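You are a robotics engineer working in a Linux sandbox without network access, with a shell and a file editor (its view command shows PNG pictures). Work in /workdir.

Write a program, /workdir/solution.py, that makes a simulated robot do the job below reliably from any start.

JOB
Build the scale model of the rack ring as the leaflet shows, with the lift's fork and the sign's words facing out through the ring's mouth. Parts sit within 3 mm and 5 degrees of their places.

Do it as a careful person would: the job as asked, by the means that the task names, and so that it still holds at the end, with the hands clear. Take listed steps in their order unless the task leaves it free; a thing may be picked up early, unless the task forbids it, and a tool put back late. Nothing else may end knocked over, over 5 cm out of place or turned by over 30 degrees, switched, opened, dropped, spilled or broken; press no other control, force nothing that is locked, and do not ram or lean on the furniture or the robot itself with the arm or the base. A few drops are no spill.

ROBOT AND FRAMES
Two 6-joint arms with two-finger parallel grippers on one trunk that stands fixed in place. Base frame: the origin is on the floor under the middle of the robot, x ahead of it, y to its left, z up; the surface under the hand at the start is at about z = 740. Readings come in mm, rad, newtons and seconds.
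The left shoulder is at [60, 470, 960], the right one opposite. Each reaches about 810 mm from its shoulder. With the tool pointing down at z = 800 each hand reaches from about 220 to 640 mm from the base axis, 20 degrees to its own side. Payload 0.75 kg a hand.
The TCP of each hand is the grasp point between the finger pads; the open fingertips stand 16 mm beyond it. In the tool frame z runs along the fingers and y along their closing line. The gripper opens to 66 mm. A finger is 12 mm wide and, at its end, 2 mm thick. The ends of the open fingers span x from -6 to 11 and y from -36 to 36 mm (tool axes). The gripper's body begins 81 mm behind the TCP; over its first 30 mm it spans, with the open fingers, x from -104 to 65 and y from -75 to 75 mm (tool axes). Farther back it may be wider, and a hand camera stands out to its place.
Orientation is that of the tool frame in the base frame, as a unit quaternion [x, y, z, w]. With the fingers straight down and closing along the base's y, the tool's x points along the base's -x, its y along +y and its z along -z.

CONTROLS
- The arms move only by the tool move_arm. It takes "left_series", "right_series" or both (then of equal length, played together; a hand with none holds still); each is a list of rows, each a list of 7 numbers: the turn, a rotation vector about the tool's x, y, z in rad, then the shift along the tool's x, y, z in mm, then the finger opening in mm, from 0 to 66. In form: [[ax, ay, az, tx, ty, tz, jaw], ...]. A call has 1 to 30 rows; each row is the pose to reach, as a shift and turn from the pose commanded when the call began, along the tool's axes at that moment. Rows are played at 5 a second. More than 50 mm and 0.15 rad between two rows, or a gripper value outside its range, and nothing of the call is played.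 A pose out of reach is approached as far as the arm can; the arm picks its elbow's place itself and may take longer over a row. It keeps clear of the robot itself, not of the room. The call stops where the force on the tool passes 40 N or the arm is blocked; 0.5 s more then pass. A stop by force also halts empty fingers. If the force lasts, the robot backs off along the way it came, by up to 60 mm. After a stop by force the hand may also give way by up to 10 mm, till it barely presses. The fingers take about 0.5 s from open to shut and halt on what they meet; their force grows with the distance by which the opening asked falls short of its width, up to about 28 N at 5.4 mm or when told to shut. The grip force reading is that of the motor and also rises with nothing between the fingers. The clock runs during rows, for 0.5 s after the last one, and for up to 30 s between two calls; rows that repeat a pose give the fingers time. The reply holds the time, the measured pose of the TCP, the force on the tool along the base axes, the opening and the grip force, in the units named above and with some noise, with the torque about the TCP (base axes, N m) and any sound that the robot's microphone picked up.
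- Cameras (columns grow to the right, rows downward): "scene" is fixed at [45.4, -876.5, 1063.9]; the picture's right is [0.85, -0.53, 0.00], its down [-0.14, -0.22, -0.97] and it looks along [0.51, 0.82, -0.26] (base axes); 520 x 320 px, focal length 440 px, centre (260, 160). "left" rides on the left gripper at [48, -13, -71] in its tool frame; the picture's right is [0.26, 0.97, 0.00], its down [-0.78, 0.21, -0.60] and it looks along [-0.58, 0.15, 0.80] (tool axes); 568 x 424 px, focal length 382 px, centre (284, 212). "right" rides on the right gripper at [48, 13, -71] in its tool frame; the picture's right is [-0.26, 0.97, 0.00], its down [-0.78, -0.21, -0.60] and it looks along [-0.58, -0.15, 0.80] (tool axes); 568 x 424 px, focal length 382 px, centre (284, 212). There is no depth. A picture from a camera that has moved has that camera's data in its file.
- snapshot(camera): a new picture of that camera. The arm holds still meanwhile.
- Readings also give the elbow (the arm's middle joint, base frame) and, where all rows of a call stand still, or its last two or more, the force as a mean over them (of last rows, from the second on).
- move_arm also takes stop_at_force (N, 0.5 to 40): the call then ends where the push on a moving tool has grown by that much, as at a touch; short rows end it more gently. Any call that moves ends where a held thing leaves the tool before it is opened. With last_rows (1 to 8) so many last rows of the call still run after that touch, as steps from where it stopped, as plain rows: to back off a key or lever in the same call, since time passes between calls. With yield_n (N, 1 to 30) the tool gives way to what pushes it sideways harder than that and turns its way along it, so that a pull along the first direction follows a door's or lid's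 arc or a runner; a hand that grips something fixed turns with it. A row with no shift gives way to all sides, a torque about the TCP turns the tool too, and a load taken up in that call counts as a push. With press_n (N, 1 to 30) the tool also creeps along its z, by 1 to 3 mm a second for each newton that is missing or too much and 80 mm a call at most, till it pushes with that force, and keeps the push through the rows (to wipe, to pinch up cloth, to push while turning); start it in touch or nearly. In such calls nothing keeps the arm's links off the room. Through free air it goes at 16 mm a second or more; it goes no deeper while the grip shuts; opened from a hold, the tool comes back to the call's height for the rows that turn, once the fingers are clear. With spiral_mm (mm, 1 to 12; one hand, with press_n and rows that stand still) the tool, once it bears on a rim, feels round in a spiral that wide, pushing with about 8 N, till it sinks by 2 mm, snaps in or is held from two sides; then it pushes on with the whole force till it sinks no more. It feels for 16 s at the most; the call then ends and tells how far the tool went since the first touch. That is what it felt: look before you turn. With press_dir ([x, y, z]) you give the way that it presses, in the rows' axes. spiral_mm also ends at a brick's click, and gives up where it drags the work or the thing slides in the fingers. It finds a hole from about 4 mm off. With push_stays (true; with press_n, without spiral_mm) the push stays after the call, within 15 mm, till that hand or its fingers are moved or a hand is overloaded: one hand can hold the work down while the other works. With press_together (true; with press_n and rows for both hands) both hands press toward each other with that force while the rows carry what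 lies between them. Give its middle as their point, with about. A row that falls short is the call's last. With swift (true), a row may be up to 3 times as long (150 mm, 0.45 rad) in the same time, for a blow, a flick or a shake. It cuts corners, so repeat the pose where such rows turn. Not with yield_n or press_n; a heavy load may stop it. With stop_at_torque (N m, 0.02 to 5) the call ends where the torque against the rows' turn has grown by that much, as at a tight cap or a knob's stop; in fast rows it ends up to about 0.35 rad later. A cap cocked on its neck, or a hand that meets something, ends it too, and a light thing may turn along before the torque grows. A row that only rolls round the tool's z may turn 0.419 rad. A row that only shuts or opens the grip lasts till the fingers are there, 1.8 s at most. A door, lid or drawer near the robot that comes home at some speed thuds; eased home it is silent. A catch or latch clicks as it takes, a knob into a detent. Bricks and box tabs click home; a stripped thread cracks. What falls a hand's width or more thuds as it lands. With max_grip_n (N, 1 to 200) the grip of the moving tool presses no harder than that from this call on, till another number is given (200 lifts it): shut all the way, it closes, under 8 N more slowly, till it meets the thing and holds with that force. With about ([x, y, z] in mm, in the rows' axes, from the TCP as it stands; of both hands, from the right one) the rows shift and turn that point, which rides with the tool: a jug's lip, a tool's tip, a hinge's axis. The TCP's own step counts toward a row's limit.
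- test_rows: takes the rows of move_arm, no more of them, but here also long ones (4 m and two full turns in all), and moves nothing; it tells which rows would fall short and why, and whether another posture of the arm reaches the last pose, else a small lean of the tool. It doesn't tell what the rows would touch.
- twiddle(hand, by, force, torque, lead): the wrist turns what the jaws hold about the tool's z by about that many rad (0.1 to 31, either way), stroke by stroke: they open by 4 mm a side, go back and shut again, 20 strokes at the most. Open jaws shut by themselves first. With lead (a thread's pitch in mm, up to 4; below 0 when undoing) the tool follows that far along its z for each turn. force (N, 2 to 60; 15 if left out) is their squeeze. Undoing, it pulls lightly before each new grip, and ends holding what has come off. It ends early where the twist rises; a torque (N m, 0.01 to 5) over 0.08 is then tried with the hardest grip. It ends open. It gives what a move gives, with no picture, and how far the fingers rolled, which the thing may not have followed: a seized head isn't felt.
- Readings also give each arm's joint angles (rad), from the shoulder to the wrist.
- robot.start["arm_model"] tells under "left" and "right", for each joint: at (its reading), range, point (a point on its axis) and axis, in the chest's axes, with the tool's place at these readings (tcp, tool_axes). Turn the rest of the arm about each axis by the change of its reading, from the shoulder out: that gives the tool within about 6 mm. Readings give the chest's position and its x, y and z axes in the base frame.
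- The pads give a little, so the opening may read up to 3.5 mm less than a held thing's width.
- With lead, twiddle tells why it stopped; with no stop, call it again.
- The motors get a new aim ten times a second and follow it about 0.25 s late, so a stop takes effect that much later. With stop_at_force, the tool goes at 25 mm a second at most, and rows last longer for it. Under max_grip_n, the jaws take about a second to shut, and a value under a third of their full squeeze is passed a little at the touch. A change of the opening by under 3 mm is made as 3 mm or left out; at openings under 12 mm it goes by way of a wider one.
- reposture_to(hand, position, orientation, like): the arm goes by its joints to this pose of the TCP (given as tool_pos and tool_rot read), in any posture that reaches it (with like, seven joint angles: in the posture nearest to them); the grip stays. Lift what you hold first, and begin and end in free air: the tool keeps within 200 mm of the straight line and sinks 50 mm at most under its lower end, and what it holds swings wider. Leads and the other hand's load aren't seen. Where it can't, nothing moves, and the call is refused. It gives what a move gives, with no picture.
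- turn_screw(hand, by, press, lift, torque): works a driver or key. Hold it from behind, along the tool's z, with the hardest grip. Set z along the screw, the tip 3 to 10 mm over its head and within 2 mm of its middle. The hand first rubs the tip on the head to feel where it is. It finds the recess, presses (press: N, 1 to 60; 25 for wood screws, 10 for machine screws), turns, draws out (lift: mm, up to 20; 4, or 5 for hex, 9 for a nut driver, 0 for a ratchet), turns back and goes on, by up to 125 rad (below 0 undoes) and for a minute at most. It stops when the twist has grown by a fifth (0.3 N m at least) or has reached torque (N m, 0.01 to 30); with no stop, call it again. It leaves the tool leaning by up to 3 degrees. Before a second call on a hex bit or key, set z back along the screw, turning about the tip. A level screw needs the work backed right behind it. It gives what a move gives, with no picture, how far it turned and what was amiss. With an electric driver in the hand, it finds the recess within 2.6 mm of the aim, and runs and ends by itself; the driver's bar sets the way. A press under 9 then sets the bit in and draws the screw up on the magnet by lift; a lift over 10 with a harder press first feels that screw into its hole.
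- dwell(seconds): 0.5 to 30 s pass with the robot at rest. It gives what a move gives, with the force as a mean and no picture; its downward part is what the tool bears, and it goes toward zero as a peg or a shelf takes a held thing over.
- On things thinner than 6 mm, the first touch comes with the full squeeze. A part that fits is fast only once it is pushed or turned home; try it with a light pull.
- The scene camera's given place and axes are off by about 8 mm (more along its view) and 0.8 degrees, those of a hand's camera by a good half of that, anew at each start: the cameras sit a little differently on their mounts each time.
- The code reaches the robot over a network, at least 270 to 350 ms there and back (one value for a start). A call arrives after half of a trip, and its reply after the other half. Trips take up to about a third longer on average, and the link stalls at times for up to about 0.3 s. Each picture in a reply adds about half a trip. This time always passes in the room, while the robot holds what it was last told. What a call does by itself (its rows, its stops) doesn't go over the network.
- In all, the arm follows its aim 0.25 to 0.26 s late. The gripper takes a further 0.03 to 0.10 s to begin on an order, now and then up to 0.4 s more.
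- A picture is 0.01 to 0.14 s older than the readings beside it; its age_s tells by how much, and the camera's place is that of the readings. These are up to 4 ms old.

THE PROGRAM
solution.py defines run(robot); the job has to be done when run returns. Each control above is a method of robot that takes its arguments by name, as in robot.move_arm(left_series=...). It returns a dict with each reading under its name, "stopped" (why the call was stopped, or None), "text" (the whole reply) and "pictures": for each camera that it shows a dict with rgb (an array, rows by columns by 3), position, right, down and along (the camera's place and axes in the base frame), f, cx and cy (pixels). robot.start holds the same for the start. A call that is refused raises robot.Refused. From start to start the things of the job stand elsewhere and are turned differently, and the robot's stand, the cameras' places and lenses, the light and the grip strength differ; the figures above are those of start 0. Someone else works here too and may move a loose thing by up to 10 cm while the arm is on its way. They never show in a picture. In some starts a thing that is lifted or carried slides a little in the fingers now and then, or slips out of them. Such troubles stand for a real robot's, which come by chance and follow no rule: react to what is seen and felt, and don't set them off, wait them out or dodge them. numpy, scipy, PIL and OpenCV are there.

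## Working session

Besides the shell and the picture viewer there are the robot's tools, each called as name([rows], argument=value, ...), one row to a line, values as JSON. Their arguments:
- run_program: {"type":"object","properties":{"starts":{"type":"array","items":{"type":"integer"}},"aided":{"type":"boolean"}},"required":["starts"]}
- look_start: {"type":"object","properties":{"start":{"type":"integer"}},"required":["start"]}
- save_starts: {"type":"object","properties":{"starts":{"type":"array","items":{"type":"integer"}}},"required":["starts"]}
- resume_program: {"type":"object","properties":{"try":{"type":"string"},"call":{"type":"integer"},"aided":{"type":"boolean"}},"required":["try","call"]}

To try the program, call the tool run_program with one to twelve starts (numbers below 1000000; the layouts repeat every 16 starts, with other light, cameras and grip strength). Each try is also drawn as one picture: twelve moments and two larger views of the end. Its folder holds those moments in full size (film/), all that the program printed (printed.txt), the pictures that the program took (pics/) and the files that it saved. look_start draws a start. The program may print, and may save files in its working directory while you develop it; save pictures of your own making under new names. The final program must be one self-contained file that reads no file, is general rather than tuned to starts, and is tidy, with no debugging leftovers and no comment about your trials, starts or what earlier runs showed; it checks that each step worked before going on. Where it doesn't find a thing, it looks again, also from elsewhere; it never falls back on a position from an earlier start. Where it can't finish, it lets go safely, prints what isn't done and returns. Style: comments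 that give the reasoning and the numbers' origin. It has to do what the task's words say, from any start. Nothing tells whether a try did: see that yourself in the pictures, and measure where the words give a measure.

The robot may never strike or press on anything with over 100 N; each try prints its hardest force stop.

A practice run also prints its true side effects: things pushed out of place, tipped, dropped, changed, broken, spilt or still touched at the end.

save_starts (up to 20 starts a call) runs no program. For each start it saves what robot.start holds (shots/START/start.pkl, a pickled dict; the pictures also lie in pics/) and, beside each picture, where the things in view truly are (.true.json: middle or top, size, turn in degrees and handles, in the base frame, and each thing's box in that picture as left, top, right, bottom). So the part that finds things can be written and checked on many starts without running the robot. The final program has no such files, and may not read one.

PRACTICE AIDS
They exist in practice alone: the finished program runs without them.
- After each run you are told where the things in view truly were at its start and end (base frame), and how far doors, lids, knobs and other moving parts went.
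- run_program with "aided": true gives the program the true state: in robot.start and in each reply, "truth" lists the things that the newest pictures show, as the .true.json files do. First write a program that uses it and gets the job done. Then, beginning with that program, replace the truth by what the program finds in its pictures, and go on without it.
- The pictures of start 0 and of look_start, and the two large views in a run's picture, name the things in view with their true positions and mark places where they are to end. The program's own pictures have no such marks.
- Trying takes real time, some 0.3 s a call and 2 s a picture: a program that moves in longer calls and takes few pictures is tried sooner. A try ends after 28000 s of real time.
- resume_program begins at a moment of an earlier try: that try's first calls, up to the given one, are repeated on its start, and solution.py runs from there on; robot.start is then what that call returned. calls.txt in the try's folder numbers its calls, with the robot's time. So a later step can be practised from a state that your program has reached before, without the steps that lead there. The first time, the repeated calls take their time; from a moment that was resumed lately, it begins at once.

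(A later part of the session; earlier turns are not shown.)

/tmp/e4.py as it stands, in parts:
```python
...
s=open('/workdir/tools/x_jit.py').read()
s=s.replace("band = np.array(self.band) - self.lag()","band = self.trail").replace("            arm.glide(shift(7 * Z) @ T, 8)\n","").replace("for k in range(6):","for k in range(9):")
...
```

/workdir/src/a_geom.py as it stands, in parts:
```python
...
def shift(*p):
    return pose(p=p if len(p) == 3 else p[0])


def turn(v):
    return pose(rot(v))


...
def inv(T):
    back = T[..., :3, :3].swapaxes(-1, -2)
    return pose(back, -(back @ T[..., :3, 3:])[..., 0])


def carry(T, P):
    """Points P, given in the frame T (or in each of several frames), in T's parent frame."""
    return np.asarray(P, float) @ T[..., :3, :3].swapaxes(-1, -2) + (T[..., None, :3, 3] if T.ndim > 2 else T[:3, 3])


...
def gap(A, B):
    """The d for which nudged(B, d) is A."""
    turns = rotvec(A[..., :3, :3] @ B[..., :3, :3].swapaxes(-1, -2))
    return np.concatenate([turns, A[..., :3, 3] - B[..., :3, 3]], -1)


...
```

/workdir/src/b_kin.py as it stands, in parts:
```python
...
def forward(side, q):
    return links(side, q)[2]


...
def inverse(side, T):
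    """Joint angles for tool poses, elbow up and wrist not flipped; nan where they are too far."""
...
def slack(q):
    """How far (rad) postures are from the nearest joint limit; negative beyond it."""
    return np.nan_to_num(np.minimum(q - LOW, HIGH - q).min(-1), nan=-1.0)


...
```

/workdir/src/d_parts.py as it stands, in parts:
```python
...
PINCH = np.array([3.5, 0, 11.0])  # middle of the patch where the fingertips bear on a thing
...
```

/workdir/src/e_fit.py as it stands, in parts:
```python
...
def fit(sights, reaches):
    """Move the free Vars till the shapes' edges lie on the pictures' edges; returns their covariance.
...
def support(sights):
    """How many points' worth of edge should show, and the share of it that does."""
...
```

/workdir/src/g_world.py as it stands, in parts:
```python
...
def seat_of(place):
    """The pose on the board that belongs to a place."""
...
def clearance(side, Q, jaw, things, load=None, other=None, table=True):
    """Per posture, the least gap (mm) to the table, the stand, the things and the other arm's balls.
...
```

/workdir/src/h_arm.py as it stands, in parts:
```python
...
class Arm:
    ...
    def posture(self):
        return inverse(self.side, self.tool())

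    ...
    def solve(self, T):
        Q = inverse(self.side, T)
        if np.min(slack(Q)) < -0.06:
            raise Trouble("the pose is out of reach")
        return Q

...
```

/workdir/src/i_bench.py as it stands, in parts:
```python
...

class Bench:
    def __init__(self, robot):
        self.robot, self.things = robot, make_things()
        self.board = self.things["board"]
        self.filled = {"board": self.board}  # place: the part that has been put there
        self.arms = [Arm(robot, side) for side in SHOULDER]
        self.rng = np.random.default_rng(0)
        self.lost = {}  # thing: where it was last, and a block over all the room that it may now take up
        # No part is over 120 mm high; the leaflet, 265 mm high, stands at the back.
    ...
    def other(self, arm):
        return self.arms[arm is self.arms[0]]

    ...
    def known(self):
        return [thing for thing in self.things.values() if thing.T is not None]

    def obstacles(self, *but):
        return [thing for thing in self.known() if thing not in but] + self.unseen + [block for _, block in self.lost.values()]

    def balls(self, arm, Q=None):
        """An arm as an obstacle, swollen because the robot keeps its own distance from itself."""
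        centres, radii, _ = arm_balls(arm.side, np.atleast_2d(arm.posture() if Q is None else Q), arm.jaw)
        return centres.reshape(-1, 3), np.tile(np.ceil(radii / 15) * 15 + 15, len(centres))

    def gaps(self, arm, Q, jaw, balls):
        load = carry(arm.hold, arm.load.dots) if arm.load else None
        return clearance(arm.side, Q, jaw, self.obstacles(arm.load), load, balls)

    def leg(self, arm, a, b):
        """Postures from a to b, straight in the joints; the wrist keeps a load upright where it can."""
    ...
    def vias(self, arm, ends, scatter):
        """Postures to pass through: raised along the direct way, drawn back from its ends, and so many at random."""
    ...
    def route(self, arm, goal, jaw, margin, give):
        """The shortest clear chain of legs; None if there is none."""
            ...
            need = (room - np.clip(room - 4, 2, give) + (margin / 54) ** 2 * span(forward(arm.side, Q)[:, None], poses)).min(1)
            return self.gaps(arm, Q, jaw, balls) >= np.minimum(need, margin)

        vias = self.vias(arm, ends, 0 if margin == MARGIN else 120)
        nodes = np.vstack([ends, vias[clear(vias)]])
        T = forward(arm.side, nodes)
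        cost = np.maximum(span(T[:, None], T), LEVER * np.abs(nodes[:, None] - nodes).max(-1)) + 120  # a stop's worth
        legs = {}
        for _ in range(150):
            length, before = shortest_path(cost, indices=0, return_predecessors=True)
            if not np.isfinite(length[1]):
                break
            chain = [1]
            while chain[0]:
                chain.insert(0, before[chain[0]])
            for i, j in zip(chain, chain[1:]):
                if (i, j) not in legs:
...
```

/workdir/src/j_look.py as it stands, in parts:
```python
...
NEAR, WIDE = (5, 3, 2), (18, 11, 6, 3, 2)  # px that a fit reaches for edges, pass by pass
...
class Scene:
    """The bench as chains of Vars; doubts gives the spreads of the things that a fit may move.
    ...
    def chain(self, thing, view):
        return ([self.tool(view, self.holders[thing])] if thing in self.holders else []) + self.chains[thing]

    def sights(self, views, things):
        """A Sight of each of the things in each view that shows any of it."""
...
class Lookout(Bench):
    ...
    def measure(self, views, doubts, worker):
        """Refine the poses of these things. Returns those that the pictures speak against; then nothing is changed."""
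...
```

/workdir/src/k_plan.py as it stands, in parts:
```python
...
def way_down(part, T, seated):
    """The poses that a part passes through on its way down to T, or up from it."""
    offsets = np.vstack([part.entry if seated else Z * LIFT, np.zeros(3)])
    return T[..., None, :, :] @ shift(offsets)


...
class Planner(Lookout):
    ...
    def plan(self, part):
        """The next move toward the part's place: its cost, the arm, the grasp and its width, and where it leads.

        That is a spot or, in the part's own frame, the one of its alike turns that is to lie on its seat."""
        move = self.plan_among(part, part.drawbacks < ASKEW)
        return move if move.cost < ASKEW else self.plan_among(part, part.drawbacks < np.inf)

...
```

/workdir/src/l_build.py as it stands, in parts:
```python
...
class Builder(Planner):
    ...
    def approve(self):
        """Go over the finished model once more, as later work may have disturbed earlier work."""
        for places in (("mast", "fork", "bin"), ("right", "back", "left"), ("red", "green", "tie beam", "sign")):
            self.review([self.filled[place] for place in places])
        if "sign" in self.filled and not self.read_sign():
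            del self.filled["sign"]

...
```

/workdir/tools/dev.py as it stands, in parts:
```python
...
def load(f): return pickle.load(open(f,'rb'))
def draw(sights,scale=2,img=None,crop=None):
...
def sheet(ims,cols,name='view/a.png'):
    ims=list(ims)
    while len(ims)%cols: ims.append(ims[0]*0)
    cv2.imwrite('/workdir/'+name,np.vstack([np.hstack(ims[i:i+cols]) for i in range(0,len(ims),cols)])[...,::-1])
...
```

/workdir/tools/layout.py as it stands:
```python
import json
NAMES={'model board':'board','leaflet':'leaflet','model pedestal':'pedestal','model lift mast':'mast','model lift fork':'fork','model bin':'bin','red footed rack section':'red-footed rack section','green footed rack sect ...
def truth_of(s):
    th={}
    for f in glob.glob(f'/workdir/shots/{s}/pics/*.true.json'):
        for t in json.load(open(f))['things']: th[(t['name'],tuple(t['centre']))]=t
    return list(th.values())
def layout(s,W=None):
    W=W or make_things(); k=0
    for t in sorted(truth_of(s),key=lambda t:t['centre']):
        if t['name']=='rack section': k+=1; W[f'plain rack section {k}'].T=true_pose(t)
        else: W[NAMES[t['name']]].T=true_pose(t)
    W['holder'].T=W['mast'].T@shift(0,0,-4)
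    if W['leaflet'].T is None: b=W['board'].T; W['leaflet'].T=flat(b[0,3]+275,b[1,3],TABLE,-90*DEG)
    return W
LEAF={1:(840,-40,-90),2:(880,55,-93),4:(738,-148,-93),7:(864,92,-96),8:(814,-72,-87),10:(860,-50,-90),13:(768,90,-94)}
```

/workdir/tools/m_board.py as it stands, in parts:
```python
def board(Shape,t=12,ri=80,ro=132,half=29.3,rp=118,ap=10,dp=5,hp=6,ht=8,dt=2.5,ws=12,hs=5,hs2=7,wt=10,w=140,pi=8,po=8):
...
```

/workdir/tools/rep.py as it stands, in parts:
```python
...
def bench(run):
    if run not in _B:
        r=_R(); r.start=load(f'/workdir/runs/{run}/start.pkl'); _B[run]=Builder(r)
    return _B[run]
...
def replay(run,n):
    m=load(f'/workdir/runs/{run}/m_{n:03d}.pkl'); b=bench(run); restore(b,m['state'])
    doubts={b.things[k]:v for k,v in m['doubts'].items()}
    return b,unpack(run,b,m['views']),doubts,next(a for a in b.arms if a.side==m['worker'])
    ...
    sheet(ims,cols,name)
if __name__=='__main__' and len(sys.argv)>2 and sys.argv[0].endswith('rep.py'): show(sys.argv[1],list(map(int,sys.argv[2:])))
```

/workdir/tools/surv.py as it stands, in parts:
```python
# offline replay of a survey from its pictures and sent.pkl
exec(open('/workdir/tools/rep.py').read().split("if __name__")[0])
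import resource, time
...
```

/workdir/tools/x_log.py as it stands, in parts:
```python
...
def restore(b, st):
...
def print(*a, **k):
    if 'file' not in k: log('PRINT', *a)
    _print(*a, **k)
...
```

```bash
cd /workdir; cat > /tmp/t64.py <<'EOF'
exec(open('/workdir/tools/rep.py').read().split("if __name__")[0])
run='042_start34'; ims=[]
for n in (136,137,138,139,141,150,160):
    b,views,doubts,w=replay(run,n); sg=w.load
    def rel(): 
        h=w.hold; return 'skewx %.1f skewz %.1f y@pinch %.2f'%(np.degrees(h[2,1]),np.degrees(h[0,1]),carry(inv(h),PINCH)[1]), carry(inv(h),PINCH)
    print(n,'before',*rel())
    h0=w.hold.copy()
    for mode in (0,1):
        b,views,doubts,w=replay(run,n)
        if mode:
            y=h0[:3,1]; t=Y*np.sign(y[1]); piv=shift(PINCH); h=piv@turn(np.cross(y,t))@inv(piv)@h0
            w.hold=h@shift(0,carry(inv(h),PINCH)[1],0)
        am=b.measure(views,doubts,w); sc=Scene(b,{k:v for k,v in doubts.items() if k is not sg},w); ss=sc.sights(views,doubts); fit([s for s in ss if s.thing is not sg],NEAR)
        print('   ',mode,am,*rel(),[np.round(support([s]),2) for s in ss if s.thing is sg], carry(inv(b.things['tie beam'].T),sg.T[:3,3]))
        if n in (138,): ims+=[draw([s for s in ss if s.view is v][::-1],3,crop=560) for v in views]
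sheet(ims,2)
EOF
export OMP_NUM_THREADS=1 OPENBLAS_NUM_THREADS=1; python /tmp/t64.py
```

```text
136 before skewx 7.6 skewz -4.7 y@pinch 0.91 [ 0.89  0.91 25.91]
    0 [] skewx 7.6 skewz -4.4 y@pinch 0.78 [ 3.44  0.78 23.6 ] [array([94.32,  0.53]), array([103.47,   0.77])] [-2.31  0.6  40.56]
    1 [] skewx 1.0 skewz 0.4 y@pinch -0.05 [ 0.22 -0.05 25.54] [array([88.57,  0.74]), array([89.07,  0.81])] [-1.18  4.89 38.97]
137 before skewx 7.6 skewz -4.4 y@pinch 0.78 [ 3.44  0.78 23.6 ]
    0 [] skewx 7.5 skewz -4.2 y@pinch 0.79 [ 3.03  0.79 22.33] [array([85.79,  0.55]), array([103.41,   0.76])] [-0.63  0.64 15.15]
    1 [] skewx 0.9 skewz 0.4 y@pinch 0.00 [ 0.3   0.   25.35] [array([79.91,  0.77]), array([89.25,  0.81])] [ 0.79  4.99 12.41]
138 before skewx 7.5 skewz -4.2 y@pinch 0.79 [ 3.03  0.79 22.33]
    0 [] skewx 7.5 skewz -4.1 y@pinch 0.74 [ 1.62  0.74 23.15] [array([84.1 ,  0.55]), array([99.01,  0.8 ])] [ 1.68 -0.36 14.88]
    1 [] skewx 0.8 skewz 0.4 y@pinch 0.00 [ 0.17  0.   25.34] [array([79.84,  0.8 ]), array([90.22,  0.81])] [ 1.78  3.79 12.86]
139 before skewx 7.5 skewz -4.1 y@pinch 0.74 [ 1.62  0.74 23.15]
    0 [] skewx 7.5 skewz -4.0 y@pinch 0.65 [ 2.46  0.65 24.38] [array([85.39,  0.58]), array([92.77,  0.81])] [-1.3   0.57 15.72]
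    1 [] skewx 0.9 skewz 0.4 y@pinch 0.02 [ 0.11  0.02 25.65] [array([81.15,  0.77]), array([84.08,  0.81])] [-0.73  4.68 14.66]
141 before skewx 7.4 skewz -4.3 y@pinch 0.73 [ 1.83  0.73 23.89]
    0 [] skewx 7.4 skewz -4.3 y@pinch 0.71 [ 0.62  0.71 24.31] [array([83.99,  0.64]), array([95.89,  0.81])] [ 0.91  0.84 19.87]
    1 [] skewx 0.9 skewz 0.3 y@pinch 0.02 [ 0.27  0.02 25.39] [array([80.97,  0.74]), array([89.85,  0.81])] [ 0.28  4.84 18.94]
150 before skewx 7.3 skewz -4.7 y@pinch 0.83 [ 0.74  0.83 25.2 ]
    0 [] skewx 7.4 skewz -4.7 y@pinch 0.78 [ 2.43  0.78 23.22] [array([81.69,  0.6 ]), array([103.31,   0.79])] [-0.35  0.   18.59]
    1 [] skewx 1.0 skewz 0.2 y@pinch -0.01 [ 0.29 -0.01 25.23] [array([79.9 ,  0.75]), array([91.08,  0.79])] [-0.14  4.25 16.82]
160 before skewx 6.8 skewz -5.0 y@pinch 0.75 [ 3.83  0.75 24.29]
    0 [] skewx 6.9 skewz -5.3 y@pinch 0.79 [ 4.46  0.79 23.14] [array([86.2 ,  0.61]), array([82.84,  0.8 ])] [ 1.8   1.11 18.19]
    1 [] skewx 1.0 skewz 0.3 y@pinch -0.02 [ 0.41 -0.02 25.22] [array([78.69,  0.75]), array([90.17,  0.82])] [ 3.91  5.24 16.45]
```

View /workdir/view/a.png

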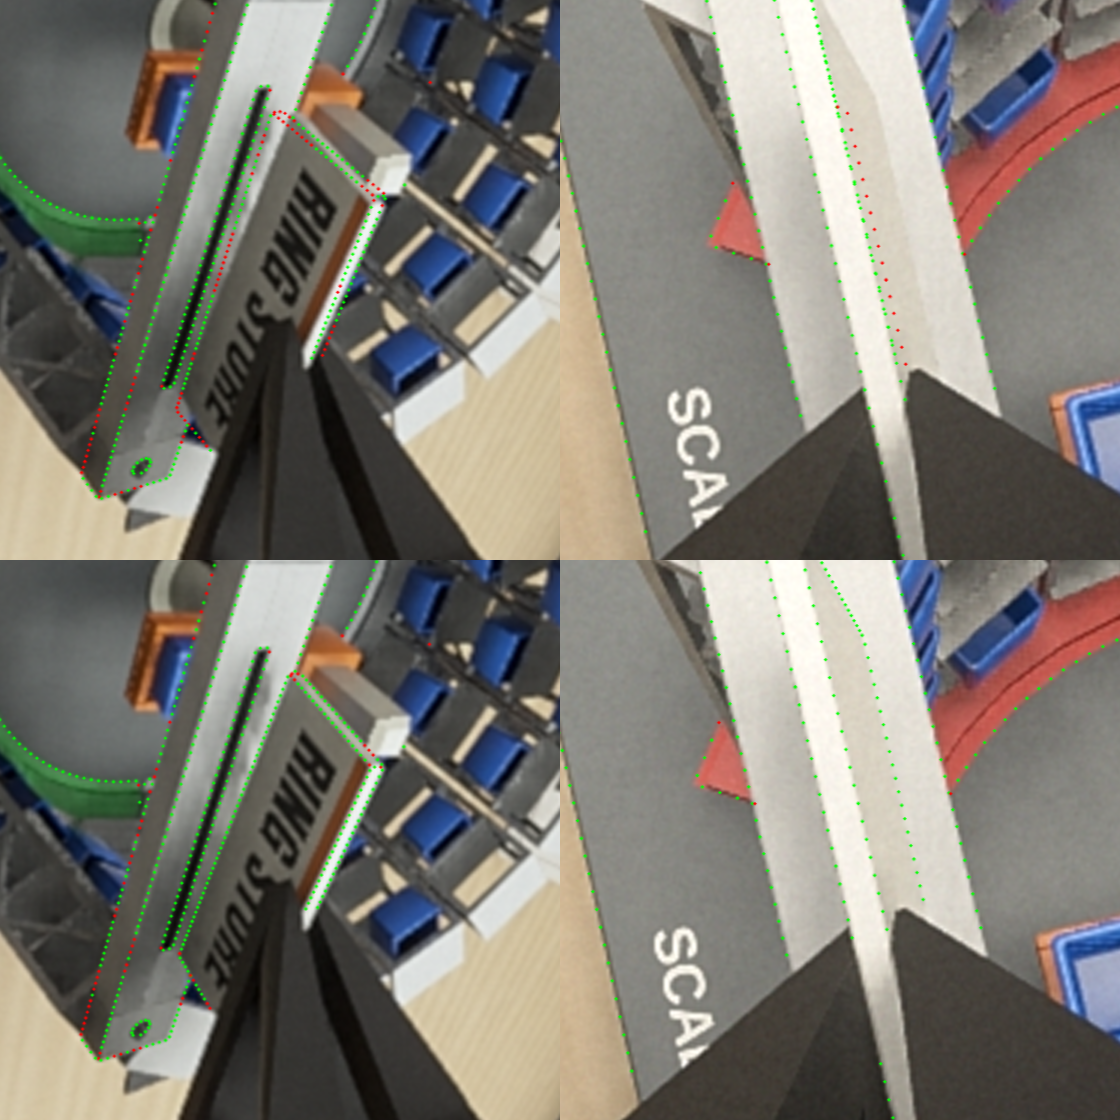

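```bash
cd /workdir; cat > /tmp/t65.py <<'EOF'
exec(open('/workdir/tools/rep.py').read().split("if __name__")[0])
b,views,doubts,w=replay('042_start34',170)
_s=support
def support(ss):
    r=_s(ss); print('   ',ss[0].thing.name,np.round(r,2),end=''); 
    if ss[0].thing.name=='sign': print('  ',gap(ss[0].chain[1].T,ss[0].chain[1].prior)*_U)
    return r
print(doubts.values()); print(b.measure(views,doubts,w))
EOF
export OMP_NUM_THREADS=1 OPENBLAS_NUM_THREADS=1; python /tmp/t65.py;  awk '/ADVANCE red/{f=1} f' runs/042_start37/log.txt | grep -v "creep\|slide\|glide" | cut -c1-220 | head -50
```

```text
dict_values([(0.3, 0.3, 0.7, 2.5, 2.5, 0.9), (12, 4, 8, 2, 2, 2)])
    board [128.68   0.82]    sign [91.05  0.28]   [  2.2  -12.7   -5.88   4.76   0.38   0.91]
    board [135.68   0.81]    sign [74.44  0.61]   [-9.29  6.57  7.48 -0.13  0.66 -0.58]
    board [135.68   0.81]    sign [78.68  0.57]   [-5.11  0.74  8.57  0.11  0.34 -1.57]
    board [134.69   0.73]    sign [68.96  0.27]   [-14.22   4.89  -1.35  -0.36  -0.48   1.27]
    board [135.68   0.81]    sign [73.85  0.62]   [-9.41  8.23  7.72  0.15  0.66 -0.  ]
    board [135.68   0.81]    sign [60.94  0.11]   [ -7.42  -0.53 -10.18  -0.97   0.31   0.86]
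    board [134.68   0.82]    sign [73.84  0.29]   [-15.92   1.86  -3.41  -1.47  -0.17   0.65]
[]
[572 1172s] ======== ADVANCE red
[572 1172s] PICK red-footed rack section left cost 1.0 lean 23 at [434.94 276.04 739.69] spot None
[573 1179s]   travel left to [417.24 288.83 896.54] miss [-0.05  0.05 -0.44  0.86  1.48 -2.13] width 43.5
[575 1181s] m73  red-foot 164/0.85 [ 0.06 -0.09 -0.02  0.33  0.63 -0.04]
[578 1186s] m74  red-foot 164/0.83 170/0.85 [-0.01 -0.01  0.   -0.27  0.02 -0.05]
[581 1191s]   poised [ 0.01 -0.13 -0.29  0.16  0.29  8.3 ]
[585 1198s]   grip [37.4 31.4 25.4  0.   0. ] width 21.8 force 27.9 moved [-0.14 -0.03  0.09 -0.06 -0.25 -0.28]
[586 1200s]   grip [26.8 26.8 26.8] width 26.6 force 0.1 moved [-0.11  0.13  0.13 -0.36 -0.17 -0.06]
[589 1203s] m75  red-foot 211/0.83 [ 0.01 -0.02 -0.04  1.45  2.26  0.48]
[590 1206s]   grip [43.4 43.4] width 43.5 force 0.1 moved [-0.08 -0.05 -0.04 -0.33 -0.7   0.72]
[592 1207s] m76 AMISS ['red-footed rack section'] red-foot 211/0.13 [0. 0. 0. 0. 0. 0.]
[594 1211s] m77  red-foot 218/0.83 [-0.    0.02 -0.1   1.58  1.96 -0.16]
[597 1217s]   poised [ 0.06 -0.04 -0.03  0.1  -0.32  6.4 ]
[601 1223s]   grip [30.4 24.4 18.4  0.   0. ] width 23.4 force 27.9 moved [-0.15  0.04 -0.08  0.21 -0.54  0.08]
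[604 1227s] m78  red-foot 166/0.82 [-0.09  0.03 -0.2   0.18 -0.21 -0.02]
[604 1227s] INSERT red-footed rack section red
[605 1234s]   travel right to [ 329.36 -398.91 1011.46] miss [ 0.02  0.02  0.1  -0.64  0.59  1.46] width 65.9
[605 1234s] PRINT Trouble: no clear way for the left arm.
[605 1234s] ======== ADVANCE red
[605 1234s] INSERT red-footed rack section red
[605 1234s] PRINT Trouble: no clear way for the left arm.
[605 1234s] ======== ADVANCE red
[605 1234s] INSERT red-footed rack section red
[605 1234s] PRINT Trouble: no clear way for the left arm.
[605 1234s] SET DOWN red-footed rack section [400. 240. 740.]
[606 1266s]   travel left to [394.45 234.56 903.74] miss [ 0.01 -0.25 -0.06 -1.82 -2.63  1.36] width 23.4
[608 1268s] m79  board 67/0.85 [-0.24  0.16 -0.11 -2.26 -1.13 -0.2 ] | red-foot 166/0.80 [ 0.04  0.05  0.   -0.14  0.09  0.01]
[614 1277s]   lowered to -0.2801454689149523
[615 1279s]   grip [28.4 28.4 28.4] width 28.2 force 0.0 moved [-0.22 -0.38  0.09  1.1  -0.56  0.48]
[618 1282s] m80  red-foot 195/0.84 [ 0.09 -0.1   0.02 -1.49  1.03  0.1 ]
[619 1285s]   grip [36.4 36.4] width 36.2 force 0.1 moved [ 0.04  0.01 -0.07 -0.15  0.11 -0.23]
[621 1287s] m81  red-foot 195/0.83 [ 0.06  0.03 -0.1  -0.21  0.12 -0.1 ]
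[622 1290s] ======== ADVANCE red
[622 1290s] PICK red-footed rack section left cost 1.0 lean 23 at [401.47 238.53 740.  ] spot None
[623 1292s]   travel left to [382.96 253.87 896.25] miss [ 0.11  0.36 -0.06 -2.08  0.82 -2.71] width 43.2
[625 1293s] m82  red-foot 179/0.84 [-0.04  0.13  0.07 -0.28 -0.05 -0.58]
[628 1298s] m83  red-foot 180/0.80 183/0.84 [-0.02 -0.02 -0.01  0.18 -0.1   0.36]
[631 1304s]   poised [-0.37 -0.25 -0.58  1.16  0.05  6.37]
[635 1310s]   grip [37.4 31.4 25.4  0.   0. ] width 21.4 force 27.8 moved [-0.1  -0.23  0.05  0.62 -0.23  0.03]
[636 1312s]   grip [26.4 26.4 26.4] width 26.6 force 0.1 moved [ 0.    0.    0.    0.    0.07 -0.01]
[639 1315s] m84  red-foot 212/0.81 [ 0.01 -0.06  0.69  1.6   1.77  0.26]
[640 1318s]   grip [43.4 43.4] width 43.5 force 0.0 moved [ 0.   -0.17 -0.14  0.17 -0.54  0.36]
[642 1320s] m85 AMISS ['red-footed rack section'] red-foot 211/0.10 [0. 0. 0. 0. 0. 0.]
[644 1324s] m86  red-foot 215/0.82 [ 0.02 -0.04 -0.32  1.99  0.5  -0.04]
[647 1330s]   poised [ 0.07  0.7   0.22 -2.6  -0.09 10.75]
[654 1340s]   grip [30.4 24.4 18.4  0.   0. ] width 23.4 force 28.2 moved [-0.01 -0.07  0.03  0.08  0.1  -0.49]
[657 1344s] m87  red-foot 166/0.80 [ 0.05 -0.05  0.08  0.08  0.22  0.03]
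[657 1344s] INSERT red-footed rack section red
[657 1344s] PRINT Trouble: no clear way for the left arm.
[657 1344s] ======== ADVANCE red
```

```bash
cd /workdir; cat >> /tmp/t65.py <<'EOF'
print(w.hold, np.linalg.det(w.hold[:3,:3]), carry(inv(w.hold),PINCH))
sc=Scene(b,doubts,w); ss=sc.sights(views,doubts)
for s in ss: print(s.thing.name,_s([s]))
for n in (134,136,150,160,162,163,164,165,170):
    b,views,doubts,w=replay('042_start34',n); R=w.hold[:3,:3]; print(n,np.abs(R@R.T-np.eye(3)).max(), carry(inv(w.hold),PINCH))
EOF
export OMP_NUM_THREADS=1 OPENBLAS_NUM_THREADS=1; python /tmp/t65.py | tail -16
```

```text
[]
[[ -0.26  -0.34   1.06 -18.23]
 [ -0.01   2.     0.37  -9.66]
 [ -0.22  -0.31  -1.32  49.74]
 [  0.     0.     0.     1.  ]] 1.1554651809529775 [ 2.78 23.86 77.64]
board (np.float64(135.67752734578613), np.float64(0.8100742851391928))
sign (np.float64(121.66333324107791), np.float64(0.0910635077285961))
134 8.881784197001252e-16 [-0.29  0.01 24.92]
136 7.456148319984346e-15 [ 0.89  0.91 25.91]
150 3.703710295221968e-08 [ 0.74  0.83 25.2 ]
160 0.002181471193428593 [ 3.83  0.75 24.29]
162 0.019565585726080876 [ 3.48  0.87 25.44]
163 0.05760934165885903 [ 2.89  1.06 25.77]
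164 0.1773055246108901 [ 4.45  1.53 27.79]
165 0.6304371525595578 [10.73  4.47 37.28]
170 0.6304371525595578 [10.73  4.47 37.28]
```

```bash
cd /workdir; ls runs/042_start37/cp_*red*; cat /tmp/t55.py; cat /tmp/t54.py; awk '/ADVANCE red/{f=1} f' runs/042_start37/log.txt | grep "PICK\|PRINT\|SET DOWN\|ADVANCE\|travel" | cut -c1-150 | sed -n 20,50p
```

```text
runs/042_start37/cp_572_red.pkl
runs/042_start37/cp_605_red.pkl
runs/042_start37/cp_622_red.pkl
runs/042_start37/cp_657_red.pkl
# offline: plan whole jobs and report the carries
exec(open('/workdir/tools/dev.py').read()); exec(open('/workdir/tools/layout.py').read())
import time
class R: pass
def put(arm,q):
    arm.read=np.array(q)
    if arm.load: arm.load.T=arm.tool()@arm.hold
LAST={}
def play(self,Q,jaw=None):
    if self.load:
        T=forward(self.side,Q)@self.hold
        LAST.update(tilt=np.degrees(np.arccos(T[:,2,2].min().clip(-1,1))),high=T[:,2,3].max()-TABLE,rows=len(Q),minx=T[:,0,3].min())
    put(self,Q[-1])
Arm.play=play
def debug(b,arm,goal):
    pickle.dump((state_of(b),goal,arm.side),open(f'/tmp/noway_{s}.pkl','wb'))
    ends=np.array([arm.posture(),goal]); print(ends); print(forward(arm.side,ends)[:,:3,3],forward(arm.side,ends)[:,:3,2])
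    load=carry(arm.hold,arm.load.dots)
    for q in ends: print({t.name[:9]:round(float(g),0) for t in b.obstacles(arm.load) for g in clearance(arm.side,q,arm.width,[t],load,table=False) if g<59})
    V=b.vias(arm,ends,0); print(len(V), b.gaps(arm,V,arm.width,None).round(), (forward(arm.side,V)@arm.hold)[:,2,3].round()-740)
    Q=b.leg(arm,*ends); print(b.gaps(arm,Q,arm.width,None).round()); print((forward(arm.side,Q)@arm.hold)[:,:3,3].round()[::3])
_h=open('/workdir/tools/x_log.py').read(); exec(_h[_h.index('def state_of'):_h.index('class Tap')])

for s in map(int,sys.argv[1:]):
    r=R(); r.start=load(f'/workdir/shots/{s}/start.pkl'); b=Builder(r); layout(s,b.things); b.unseen=[]
    if s in LEAF: b.things['leaflet'].T=flat(*LEAF[s][:2],TABLE,LEAF[s][2]*DEG)
    b.table_top=ConvexHull(np.vstack([carry(t.T,t.dots)[:,:2] for t in b.known()])).equations
    for a in b.arms: put(a,b.home(a))
    out=[]; t0=time.time()
    for place in STEPS:
        txt=place[:4]
        for k in range(4):
            try: m=b.choose(place)
            except Trouble as e: txt+=' NOGRASP'; break
            arm,t=m.arm,m.part
            put(b.other(arm),b.home(b.other(arm)))
            arm.load,arm.hold,arm.span,arm.width,arm.shaky=t,inv(m.grasp),m.width,m.width,t.askew(m.grasp)
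            put(arm,arm.solve(way_down(t,t.T,False)[0]@m.grasp))
            if t.place==place: m=b.plan(t)
            if m.spot is None: arm.hold=arm.hold@m.alike; way=way_down(t,b.board.T@seat_of(place),True)
            else: way=way_down(t,m.spot,False)
            txt+=' '+arm.side[0].upper()+'%d'%np.degrees(np.arccos(-inv(arm.hold)[2,2]))+'k'*bool(arm.shaky)
            try:
                b.travel(arm,arm.solve(way[0]@inv(arm.hold))); txt+='(%d° h%d n%d%s)'%(LAST['tilt'],LAST['high'],LAST['rows'],' x%d'%LAST['minx'] if LAST['minx']<300 else '')
            except NoWay: txt+='(NOWAY)'; debug(b,arm,arm.solve(way[0]@inv(arm.hold)))
            arm.load=None; t.T=way[-1]; t.floor=t.T[2,3]; put(arm,b.home(arm))
            if m.spot is None: break
        t.base=b.board; t.seat=seat_of(place); t.T=b.board.T@t.seat; b.filled[place]=t; out.append(txt)
    print(s,round(time.time()-t0),'s |',' | '.join(out),flush=True)
# offline: plan whole jobs and report the carries
exec(open('/workdir/tools/dev.py').read()); exec(open('/workdir/tools/layout.py').read())
import time
class R: pass
def put(arm,q):
    arm.read=np.array(q)
    if arm.load: arm.load.T=arm.tool()@arm.hold
LAST={}
def play(self,Q,jaw=None):
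    if self.load:
        T=forward(self.side,Q)@self.hold
        LAST.update(tilt=np.degrees(np.arccos(T[:,2,2].min().clip(-1,1))),high=T[:,2,3].max()-TABLE,rows=len(Q),minx=T[:,0,3].min())
    put(self,Q[-1])
Arm.play=play
for s in map(int,sys.argv[1:]):
    r=R(); r.start=load(f'/workdir/shots/{s}/start.pkl'); b=Builder(r); layout(s,b.things); b.unseen=[]
    if s in LEAF: b.things['leaflet'].T=flat(*LEAF[s][:2],TABLE,LEAF[s][2]*DEG)
    b.table_top=ConvexHull(np.vstack([carry(t.T,t.dots)[:,:2] for t in b.known()])).equations
    for a in b.arms: put(a,b.home(a))
    out=[]; t0=time.time()
    for place in STEPS:
        txt=place[:4]
        for k in range(4):
            try: m=b.choose(place)
            except Trouble as e: txt+=' NOGRASP'; break
            arm,t=m.arm,m.part
            put(b.other(arm),b.home(b.other(arm)))
            arm.load,arm.hold,arm.span,arm.width,arm.shaky=t,inv(m.grasp),m.width,m.width,t.askew(m.grasp)
            put(arm,arm.solve(way_down(t,t.T,False)[0]@m.grasp))
            if t.place==place: m=b.plan(t)
            if m.spot is None: arm.hold=arm.hold@m.alike; way=way_down(t,b.board.T@seat_of(place),True)
            else: way=way_down(t,m.spot,False)
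            txt+=' '+arm.side[0].upper()+'%d'%np.degrees(np.arccos(-inv(arm.hold)[2,2]))+'k'*bool(arm.shaky)
            try:
                b.travel(arm,arm.solve(way[0]@inv(arm.hold))); txt+='(%d° h%d n%d%s)'%(LAST['tilt'],LAST['high'],LAST['rows'],' x%d'%LAST['minx'] if LAST['minx']<300 else '')
            except NoWay: txt+='(NOWAY)'
            arm.load=None; t.T=way[-1]; t.floor=t.T[2,3]; put(arm,b.home(arm))
            if m.spot is None: break
        t.base=b.board; t.seat=seat_of(place); t.T=b.board.T@t.seat; b.filled[place]=t; out.append(txt)
    print(s,round(time.time()-t0),'s |',' | '.join(out),flush=True)
[662 1393s]   travel right to [ 278.92 -218.98  837.08] miss [ 0.13  0.04  0.21 -0.32 -0.86  1.13] width 65.9
[707 1456s] ======== ADVANCE green
[707 1456s] PICK green-footed rack section right cost 0.3 lean 15 at [ 549.48 -516.25  740.34] spot None
[708 1465s]   travel right to [ 542.7  -506.35  902.07] miss [ 0.25 -0.26  0.01  2.23 -0.76  0.92] width 42.9
[724 1494s]   travel right to [ 483.6  -131.02  901.01] miss [ 0.23 -0.04 -0.04 -2.53  2.63  0.69] width 29.4
[728 1507s]   travel left to [555.54   1.17 907.39] miss [-0.18 -0.02  0.04 -0.61 -0.84  0.12] width 65.9
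[814 1623s] ======== ADVANCE tie beam
[814 1623s] PICK tie beam right cost 0.1 lean 8 at [ 338.88 -562.78  740.41] spot None
[815 1631s]   travel right to [ 349.18 -561.59  811.1 ] miss [-0.06 -0.14  0.18 -1.47 -1.17 -0.91] width 34.2
[830 1658s]   travel right to [ 379.26 -137.33  918.97] miss [0.09 0.1  0.14 0.9  0.18 0.71] width 20.8
[834 1673s]   travel left to [ 245.66 -115.49  961.57] miss [-0.32  0.13 -0.14 -1.18  0.81 -0.66] width 65.9
[874 1730s] ======== ADVANCE sign
[875 1736s]   travel right to [ 445.15 -287.52  823.6 ] miss [ 0.29  0.2   0.13  0.06 -0.43  0.28] width 65.9
[877 1738s] PICK sign right cost 0.2 lean 8 at [ 526.32 -273.86  744.69] spot None
[878 1743s]   travel right to [ 523.07 -276.69  832.54] miss [-0.03  0.09  0.06 -0.08  0.76  0.32] width 15.0
[895 1773s]   travel left to [ 329.43  399.54 1011.52] miss [-0.11  0.18  0.18 -0.57  0.04  1.52] width 65.9
[896 1778s]   travel right to [ 374.48 -137.36  931.92] miss [-0.16 -0.38 -0.1  -0.11 -0.03  0.51] width 1.9
[899 1786s]   travel left to [337.08   9.13 995.89] miss [ 0.15  0.07 -0.02 -1.46  1.5   2.62] width 65.9
[934 1835s]   travel left to [338.     6.94 920.37] miss [-0.16  0.03 -0.14 -1.99 -0.74  0.09] width 65.9
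[937 1841s]   travel right to [ 435.7  -178.5   924.62] miss [ 0.03 -0.28 -0.06 -0.3  -0.58  0.58] width 65.9
[940 1856s]   travel left to [347.79  71.54 931.75] miss [ 0.04  0.09 -0.22  1.21  0.06 -0.09] width 65.9
[943 1862s]   travel left to [ 330.4   399.14 1010.15] miss [-0.01  0.22  0.27  0.4  -0.36  0.15] width 65.9
[944 1866s]   travel right to [421.95 -75.19 921.86] miss [-0.13 -0.05 -0.04 -1.23  0.67  1.58] width 65.9
[947 1875s]   travel right to [ 329.72 -399.54 1010.95] miss [ 0.02 -0.61 -0.01 -0.28 -0.04  0.95] width 65.9
[948 1879s]   travel left to [301.09 -66.17 944.76] miss [ 0.01  0.03 -0.28 -0.3  -0.46  1.16] width 65.9
[951 1885s]   travel right to [ 394.8  -232.27  923.53] miss [-0.01  0.29  0.01 -0.1  -0.98  0.18] width 65.9
[954 1893s]   travel left to [378.59 -23.88 936.7 ] miss [ 0.23  0.03 -0.18 -0.43  0.49 -0.31] width 65.9
[956 1894s] PRINT The model is built.
[957 1900s]   travel left to [ 331.81  398.98 1010.64] miss [-0.15 -0.29 -0.21  1.81 -0.52  0.64] width 65.9
[958 1903s]   travel right to [ 331.14 -399.13 1009.37] miss [-0.04 -0.42 -0.16  1.14  0.37 -0.63] width 65.9
```

```bash
cd /workdir; cat > /tmp/t66.py <<'EOF'
exec(open('/workdir/tools/rep.py').read().split("if __name__")[0])
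run='042_start37'; b=bench(run); restore(b,load(f'/workdir/runs/{run}/cp_605_red.pkl'))
arm=b.arms[0]; part=arm.load; m=b.plan(part); print(m.cost,m.spot)
poses=way_down(part,b.board.T@seat_of(part.place),True); goal=arm.solve(poses[0]@inv(arm.hold))
ends=np.array([arm.posture(),goal]); print(ends, slack(ends)); print(forward(arm.side,ends)[:,:3,3],forward(arm.side,ends)[:,:3,2])
load_=carry(arm.hold,arm.load.dots)
for q in ends: print({t.name[:9]:round(float(g),0) for t in b.obstacles(arm.load) for g in clearance(arm.side,q,arm.width,[t],load_,table=False) if g<59})
print(b.gaps(arm,ends,arm.width,b.balls(b.other(arm))))
V=b.vias(arm,ends,0); print(len(V), b.gaps(arm,V,arm.width,None).round(), (forward(arm.side,V)@arm.hold)[:,2,3].round()-740)
Q=b.leg(arm,*ends); print(b.gaps(arm,Q,arm.width,None).round()); print((forward(arm.side,Q)@arm.hold)[:,:3,3].round()[::3])
for t in b.known(): print(t.name,t.T[:3,3])
for up in (0,10,20,40,60,80,100,130): q=inverse(arm.side,shift(up*Z)@forward(arm.side,goal)); print(up,q,slack(q),b.gaps(arm,q[None],arm.width,None))
EOF
export OMP_NUM_THREADS=1 OPENBLAS_NUM_THREADS=1; python /tmp/t66.py; sed -n 1,94p src/b_kin.py | grep -n "LIMIT\|RANGE" 
```

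```text
0.6474252790756669 None
[[ 0.45  0.12  2.02  0.09  0.63 -0.22]
 [ 1.23  0.71  1.04 -0.01  1.01  0.04]] [0.38 0.45]
[[ 433.15  276.21  902.69]
 [ 269.36 -104.78  909.29]] [[ 0.3  -0.21 -0.93]
 [ 0.14 -0.35 -0.93]]
{}
{'board': 34.0, 'fork': 49.0, 'bin': 54.0, 'plain rac': 14.0}
[45.04 13.9 ]
37 [ 60.  60.  60.  60.  60.  60.  60.  44.  44.  60.  60.  60.  60.  60.  -7.  27.  60.  60.  27.  60. -11.  14.  22.  60.  60.  22.  60.   3.  60.  60.  60.  60.   2.   9.  24.  60.  60.] [ 90. 135. 185. 245. 135. 215.  75. 100. 145. 195. 255. 145. 225.  85. 102. 147. 197. 257. 147. 227.  87.  97. 142. 192. 252. 142. 222.  82.  83. 123. 138. 178.  89. 129. 145. 185. 161.]
[ 45.  46.  48.  49.  50.  51.  52.  53.  53.  46.  43.  41.  32.  21.  11.  -3.  -9. -11.  -9. -10. -12.  -7.  -7. -11. -12.  -7. -12.  -9. -11.  -9. -12.  -6.   2.  14.]
[[ 436.  280.  785.]
 [ 441.  244.  789.]
 [ 442.  207.  792.]
 [ 439.  170.  794.]
 [ 432.  132.  796.]
 [ 421.   94.  797.]
 [ 406.   57.  798.]
 [ 387.   21.  798.]
 [ 364.  -14.  797.]
 [ 337.  -47.  796.]
 [ 307.  -77.  794.]
 [ 274. -104.  792.]]
board [387.87 -58.3  739.89]
leaflet [ 734.42 -152.49  739.47]
holder [ 463.68 -275.15  739.29]
pedestal [388.21 -58.01 751.67]
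mast [388.45 -57.94 763.42]
fork [385.29 -80.74 799.88]
bin [382.7  -95.29 799.96]
red-footed rack section [436.15 280.22 785.32]
green-footed rack section [ 549.48 -516.25  740.34]
plain rack section 1 [402.23  41.04 751.53]
plain rack section 2 [308.55   3.22 751.94]
plain rack section 3 [481.37 -20.63 752.1 ]
tie beam [ 338.88 -562.78  740.41]
sign [ 525.51 -274.62  743.78]
0 [ 1.23  0.71  1.04 -0.01  1.01  0.04] 0.4457447327754702 [13.9]
10 [ 1.23  0.71  1.01 -0.01  1.04  0.04] 0.4530158148093173 [13.91]
20 [ 1.23  0.7   0.99 -0.01  1.06  0.04] 0.4591699239766722 [13.92]
40 [ 1.23  0.69  0.94 -0.01  1.12  0.04] 0.44057783877032475 [13.95]
60 [ 1.23  0.69  0.88 -0.01  1.19  0.04] 0.3791987355137607 [13.97]
80 [ 1.23  0.69  0.81 -0.01  1.26  0.04] 0.30521136793385106 [13.99]
100 [ 1.23  0.71  0.71 -0.01  1.34  0.04] 0.213618149142069 [31.71]
130 [ 1.23  0.76  0.51 -0.01  1.48  0.04] 0.011884876633700192 [60.]
```

```bash
cd /workdir; cat >> /tmp/t66.py <<'EOF'
import time
src=open('/workdir/src/i_bench.py').read()
for lim in (150,2000):
  exec(src.replace('range(150)','range(%d)'%lim).replace('class Bench:','class B2:'))
  cnt=[0]; _sp=shortest_path
  def shortest_path(*a,**k): cnt[0]+=1; return _sp(*a,**k)
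  for margin,give in ((24.,2),(12.,2),(12.,9)):
    cnt[0]=0; t0=time.time(); legs=B2.route(b,arm,goal,arm.width,margin,give); print(lim,margin,give,legs and len(legs),cnt,round(time.time()-t0,1))
  shortest_path=_sp
EOF
export OMP_NUM_THREADS=1 OPENBLAS_NUM_THREADS=1; python /tmp/t66.py | tail -6
```

```text
150 24.0 2 None [50] 1.7
150 12.0 2 None [150] 4.5
150 12.0 9 None [150] 5.6
2000 24.0 2 None [50] 1.7
2000 12.0 2 3 [151] 5.3
2000 12.0 9 2 [121] 3.2
```

```bash
cd /workdir; grep -h "grip \[ 9 " runs/0[234]*/log.txt | cut -c1-120; grep -h "grip \[.* 0\.* *\]" runs/0[34]*/log.txt | awk '{for(i=1;i<=NF;i++) if($i=="force") print int($(i+1)/2)*2}' | sort -n | uniq -c; sed -n 975,984p runs/042_start34/calls.txt | cut -c1-200
```

```text
[1131 1630s]   grip [ 9  3 -3  0  0] width 1.8 force 33.2 moved [ 0.23 -0.38 -0.39  3.4  -2.06  0.6 ]
[1161 1677s]   grip [ 9  3 -3  0  0] width 1.8 force 32.9 moved [ 0.15 -0.05  0.04  0.15  0.53  0.08]
[966 1397s]   grip [ 9  3 -3  0  0] width 1.9 force 32.6 moved [ 0.26 -0.1   0.07  0.58  0.53  0.18]
[802 1275s]   grip [ 9  3 -3  0  0] width 1.8 force 32.8 moved [-0.1   0.04 -0.1   0.69 -1.23  0.76]
[836 1288s]   grip [ 9  3 -3  0  0] width 2.0 force 28.5 moved [ 0.25 -0.15  0.01  0.58  0.64  0.79]
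[1079 1501s]   grip [ 9  3 -3  0  0] width 2.0 force 29.9 moved [-0.04 -0.49 -0.15  1.47 -0.18 -0.44]
[826 1267s]   grip [ 9  3 -3  0  0] width 1.9 force 26.3 moved [-0.15 -0.16  0.07  0.49 -0.59 -0.03]
[1003 1561s]   grip [ 9  3 -3  0  0] width 1.7 force 32.7 moved [-0.13 -0.18 -0.29  1.13 -1.45 -0.71]
[824 1244s]   grip [ 9  3 -3  0  0] width 1.8 force 33.5 moved [ 0.07 -0.12  0.04  1.61  0.36  0.88]
[1323 1938s]   grip [ 9  3 -3  0  0] width 1.9 force 28.9 moved [ 0.24 -0.1   0.11  0.19  0.93  0.66]
[1441 2102s]   grip [ 9  3 -3  0  0] width 1.9 force 28.8 moved [ 0.17  0.04 -0.01 -0.29  0.61 -0.33]
[886 1365s]   grip [ 9  3 -3  0  0] width 1.8 force 32.5 moved [ 0.03 -0.18  0.02  0.68 -0.01  0.13]
[736 1216s]   grip [ 9  3 -3  0  0] width 2.0 force 29.3 moved [-0.05  0.12 -0.27  0.38 -0.15  0.5 ]
[790 1242s]   grip [ 9  3 -3  0  0] width 2.0 force 33.1 moved [ 0.08  0.5   0.24 -1.94  0.03 -0.24]
[779 1259s]   grip [ 9  3 -3  0  0] width 1.7 force 33.2 moved [ 0.19  0.15 -0.08 -0.39  0.55  0.4 ]
[899 1407s]   grip [ 9  3 -3  0  0] width 1.8 force 33.6 moved [ 0.02  0.09 -0.14 -0.9  -0.13 -1.7 ]
[842 1375s]   grip [ 9  3 -3  0  0] width 2.1 force 32.6 moved [-0.35 -0.51  0.26  1.44 -0.99 -0.1 ]
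[431 1486s]   grip [ 9  3 -3  0  0] width 1.9 force 28.1 moved [-0.11  0.05 -0.13  0.06 -0.15 -0.01]
[981 1959s]   grip [ 9  3 -3  0  0] width 3.7 force 2.3 moved [ 0.   -0.01  0.07  0.22  0.44  0.71]
[1379 2562s]   grip [ 9  3 -3  0  0] width 1.9 force 27.5 moved [ 0.03  0.23 -0.36  0.17  0.04  0.11]
[826 1621s]   grip [ 9  3 -3  0  0] width 1.8 force 32.8 moved [ 0.12  0.23 -0.1  -0.31  0.19  0.41]
[759 1408s]   grip [ 9  3 -3  0  0] width 1.8 force 28.2 moved [ 0.32 -0.03  0.07  0.13  1.21  0.43]
[891 1764s]   grip [ 9  3 -3  0  0] width 1.9 force 27.6 moved [ 0.01 -0.24 -0.    1.02 -0.12  0.52]
[816 1588s]   grip [ 9  3 -3  0  0] width 1.9 force 29.1 moved [ 0.02 -0.25 -0.08  0.88  0.19 -0.27]
[997 1990s]   grip [ 9  3 -3  0  0] width 2.1 force 25.4 moved [ 0.01 -0.    0.04 -0.2   0.56  0.07]
[998 1780s]   grip [ 9  3 -3  0  0] width 2.0 force 22.9 moved [ 0.15 -0.28 -0.28  1.06  0.04 -0.34]
      4 0
      1 2
      1 18
     20 20
      9 22
     25 24
     48 26
     48 28
     24 30
     70 32
975 1945.2 s move_arm
976 1946.5 s move_arm
977 1947.7 s move_arm
978 1949.0 s move_arm
979 1950.2 s move_arm
980 1951.5 s move_arm
981 1958.8 s move_arm
982 1961.0 s move_arm
983 1962.6 s dwell
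984 1963.1 s snapshot
```

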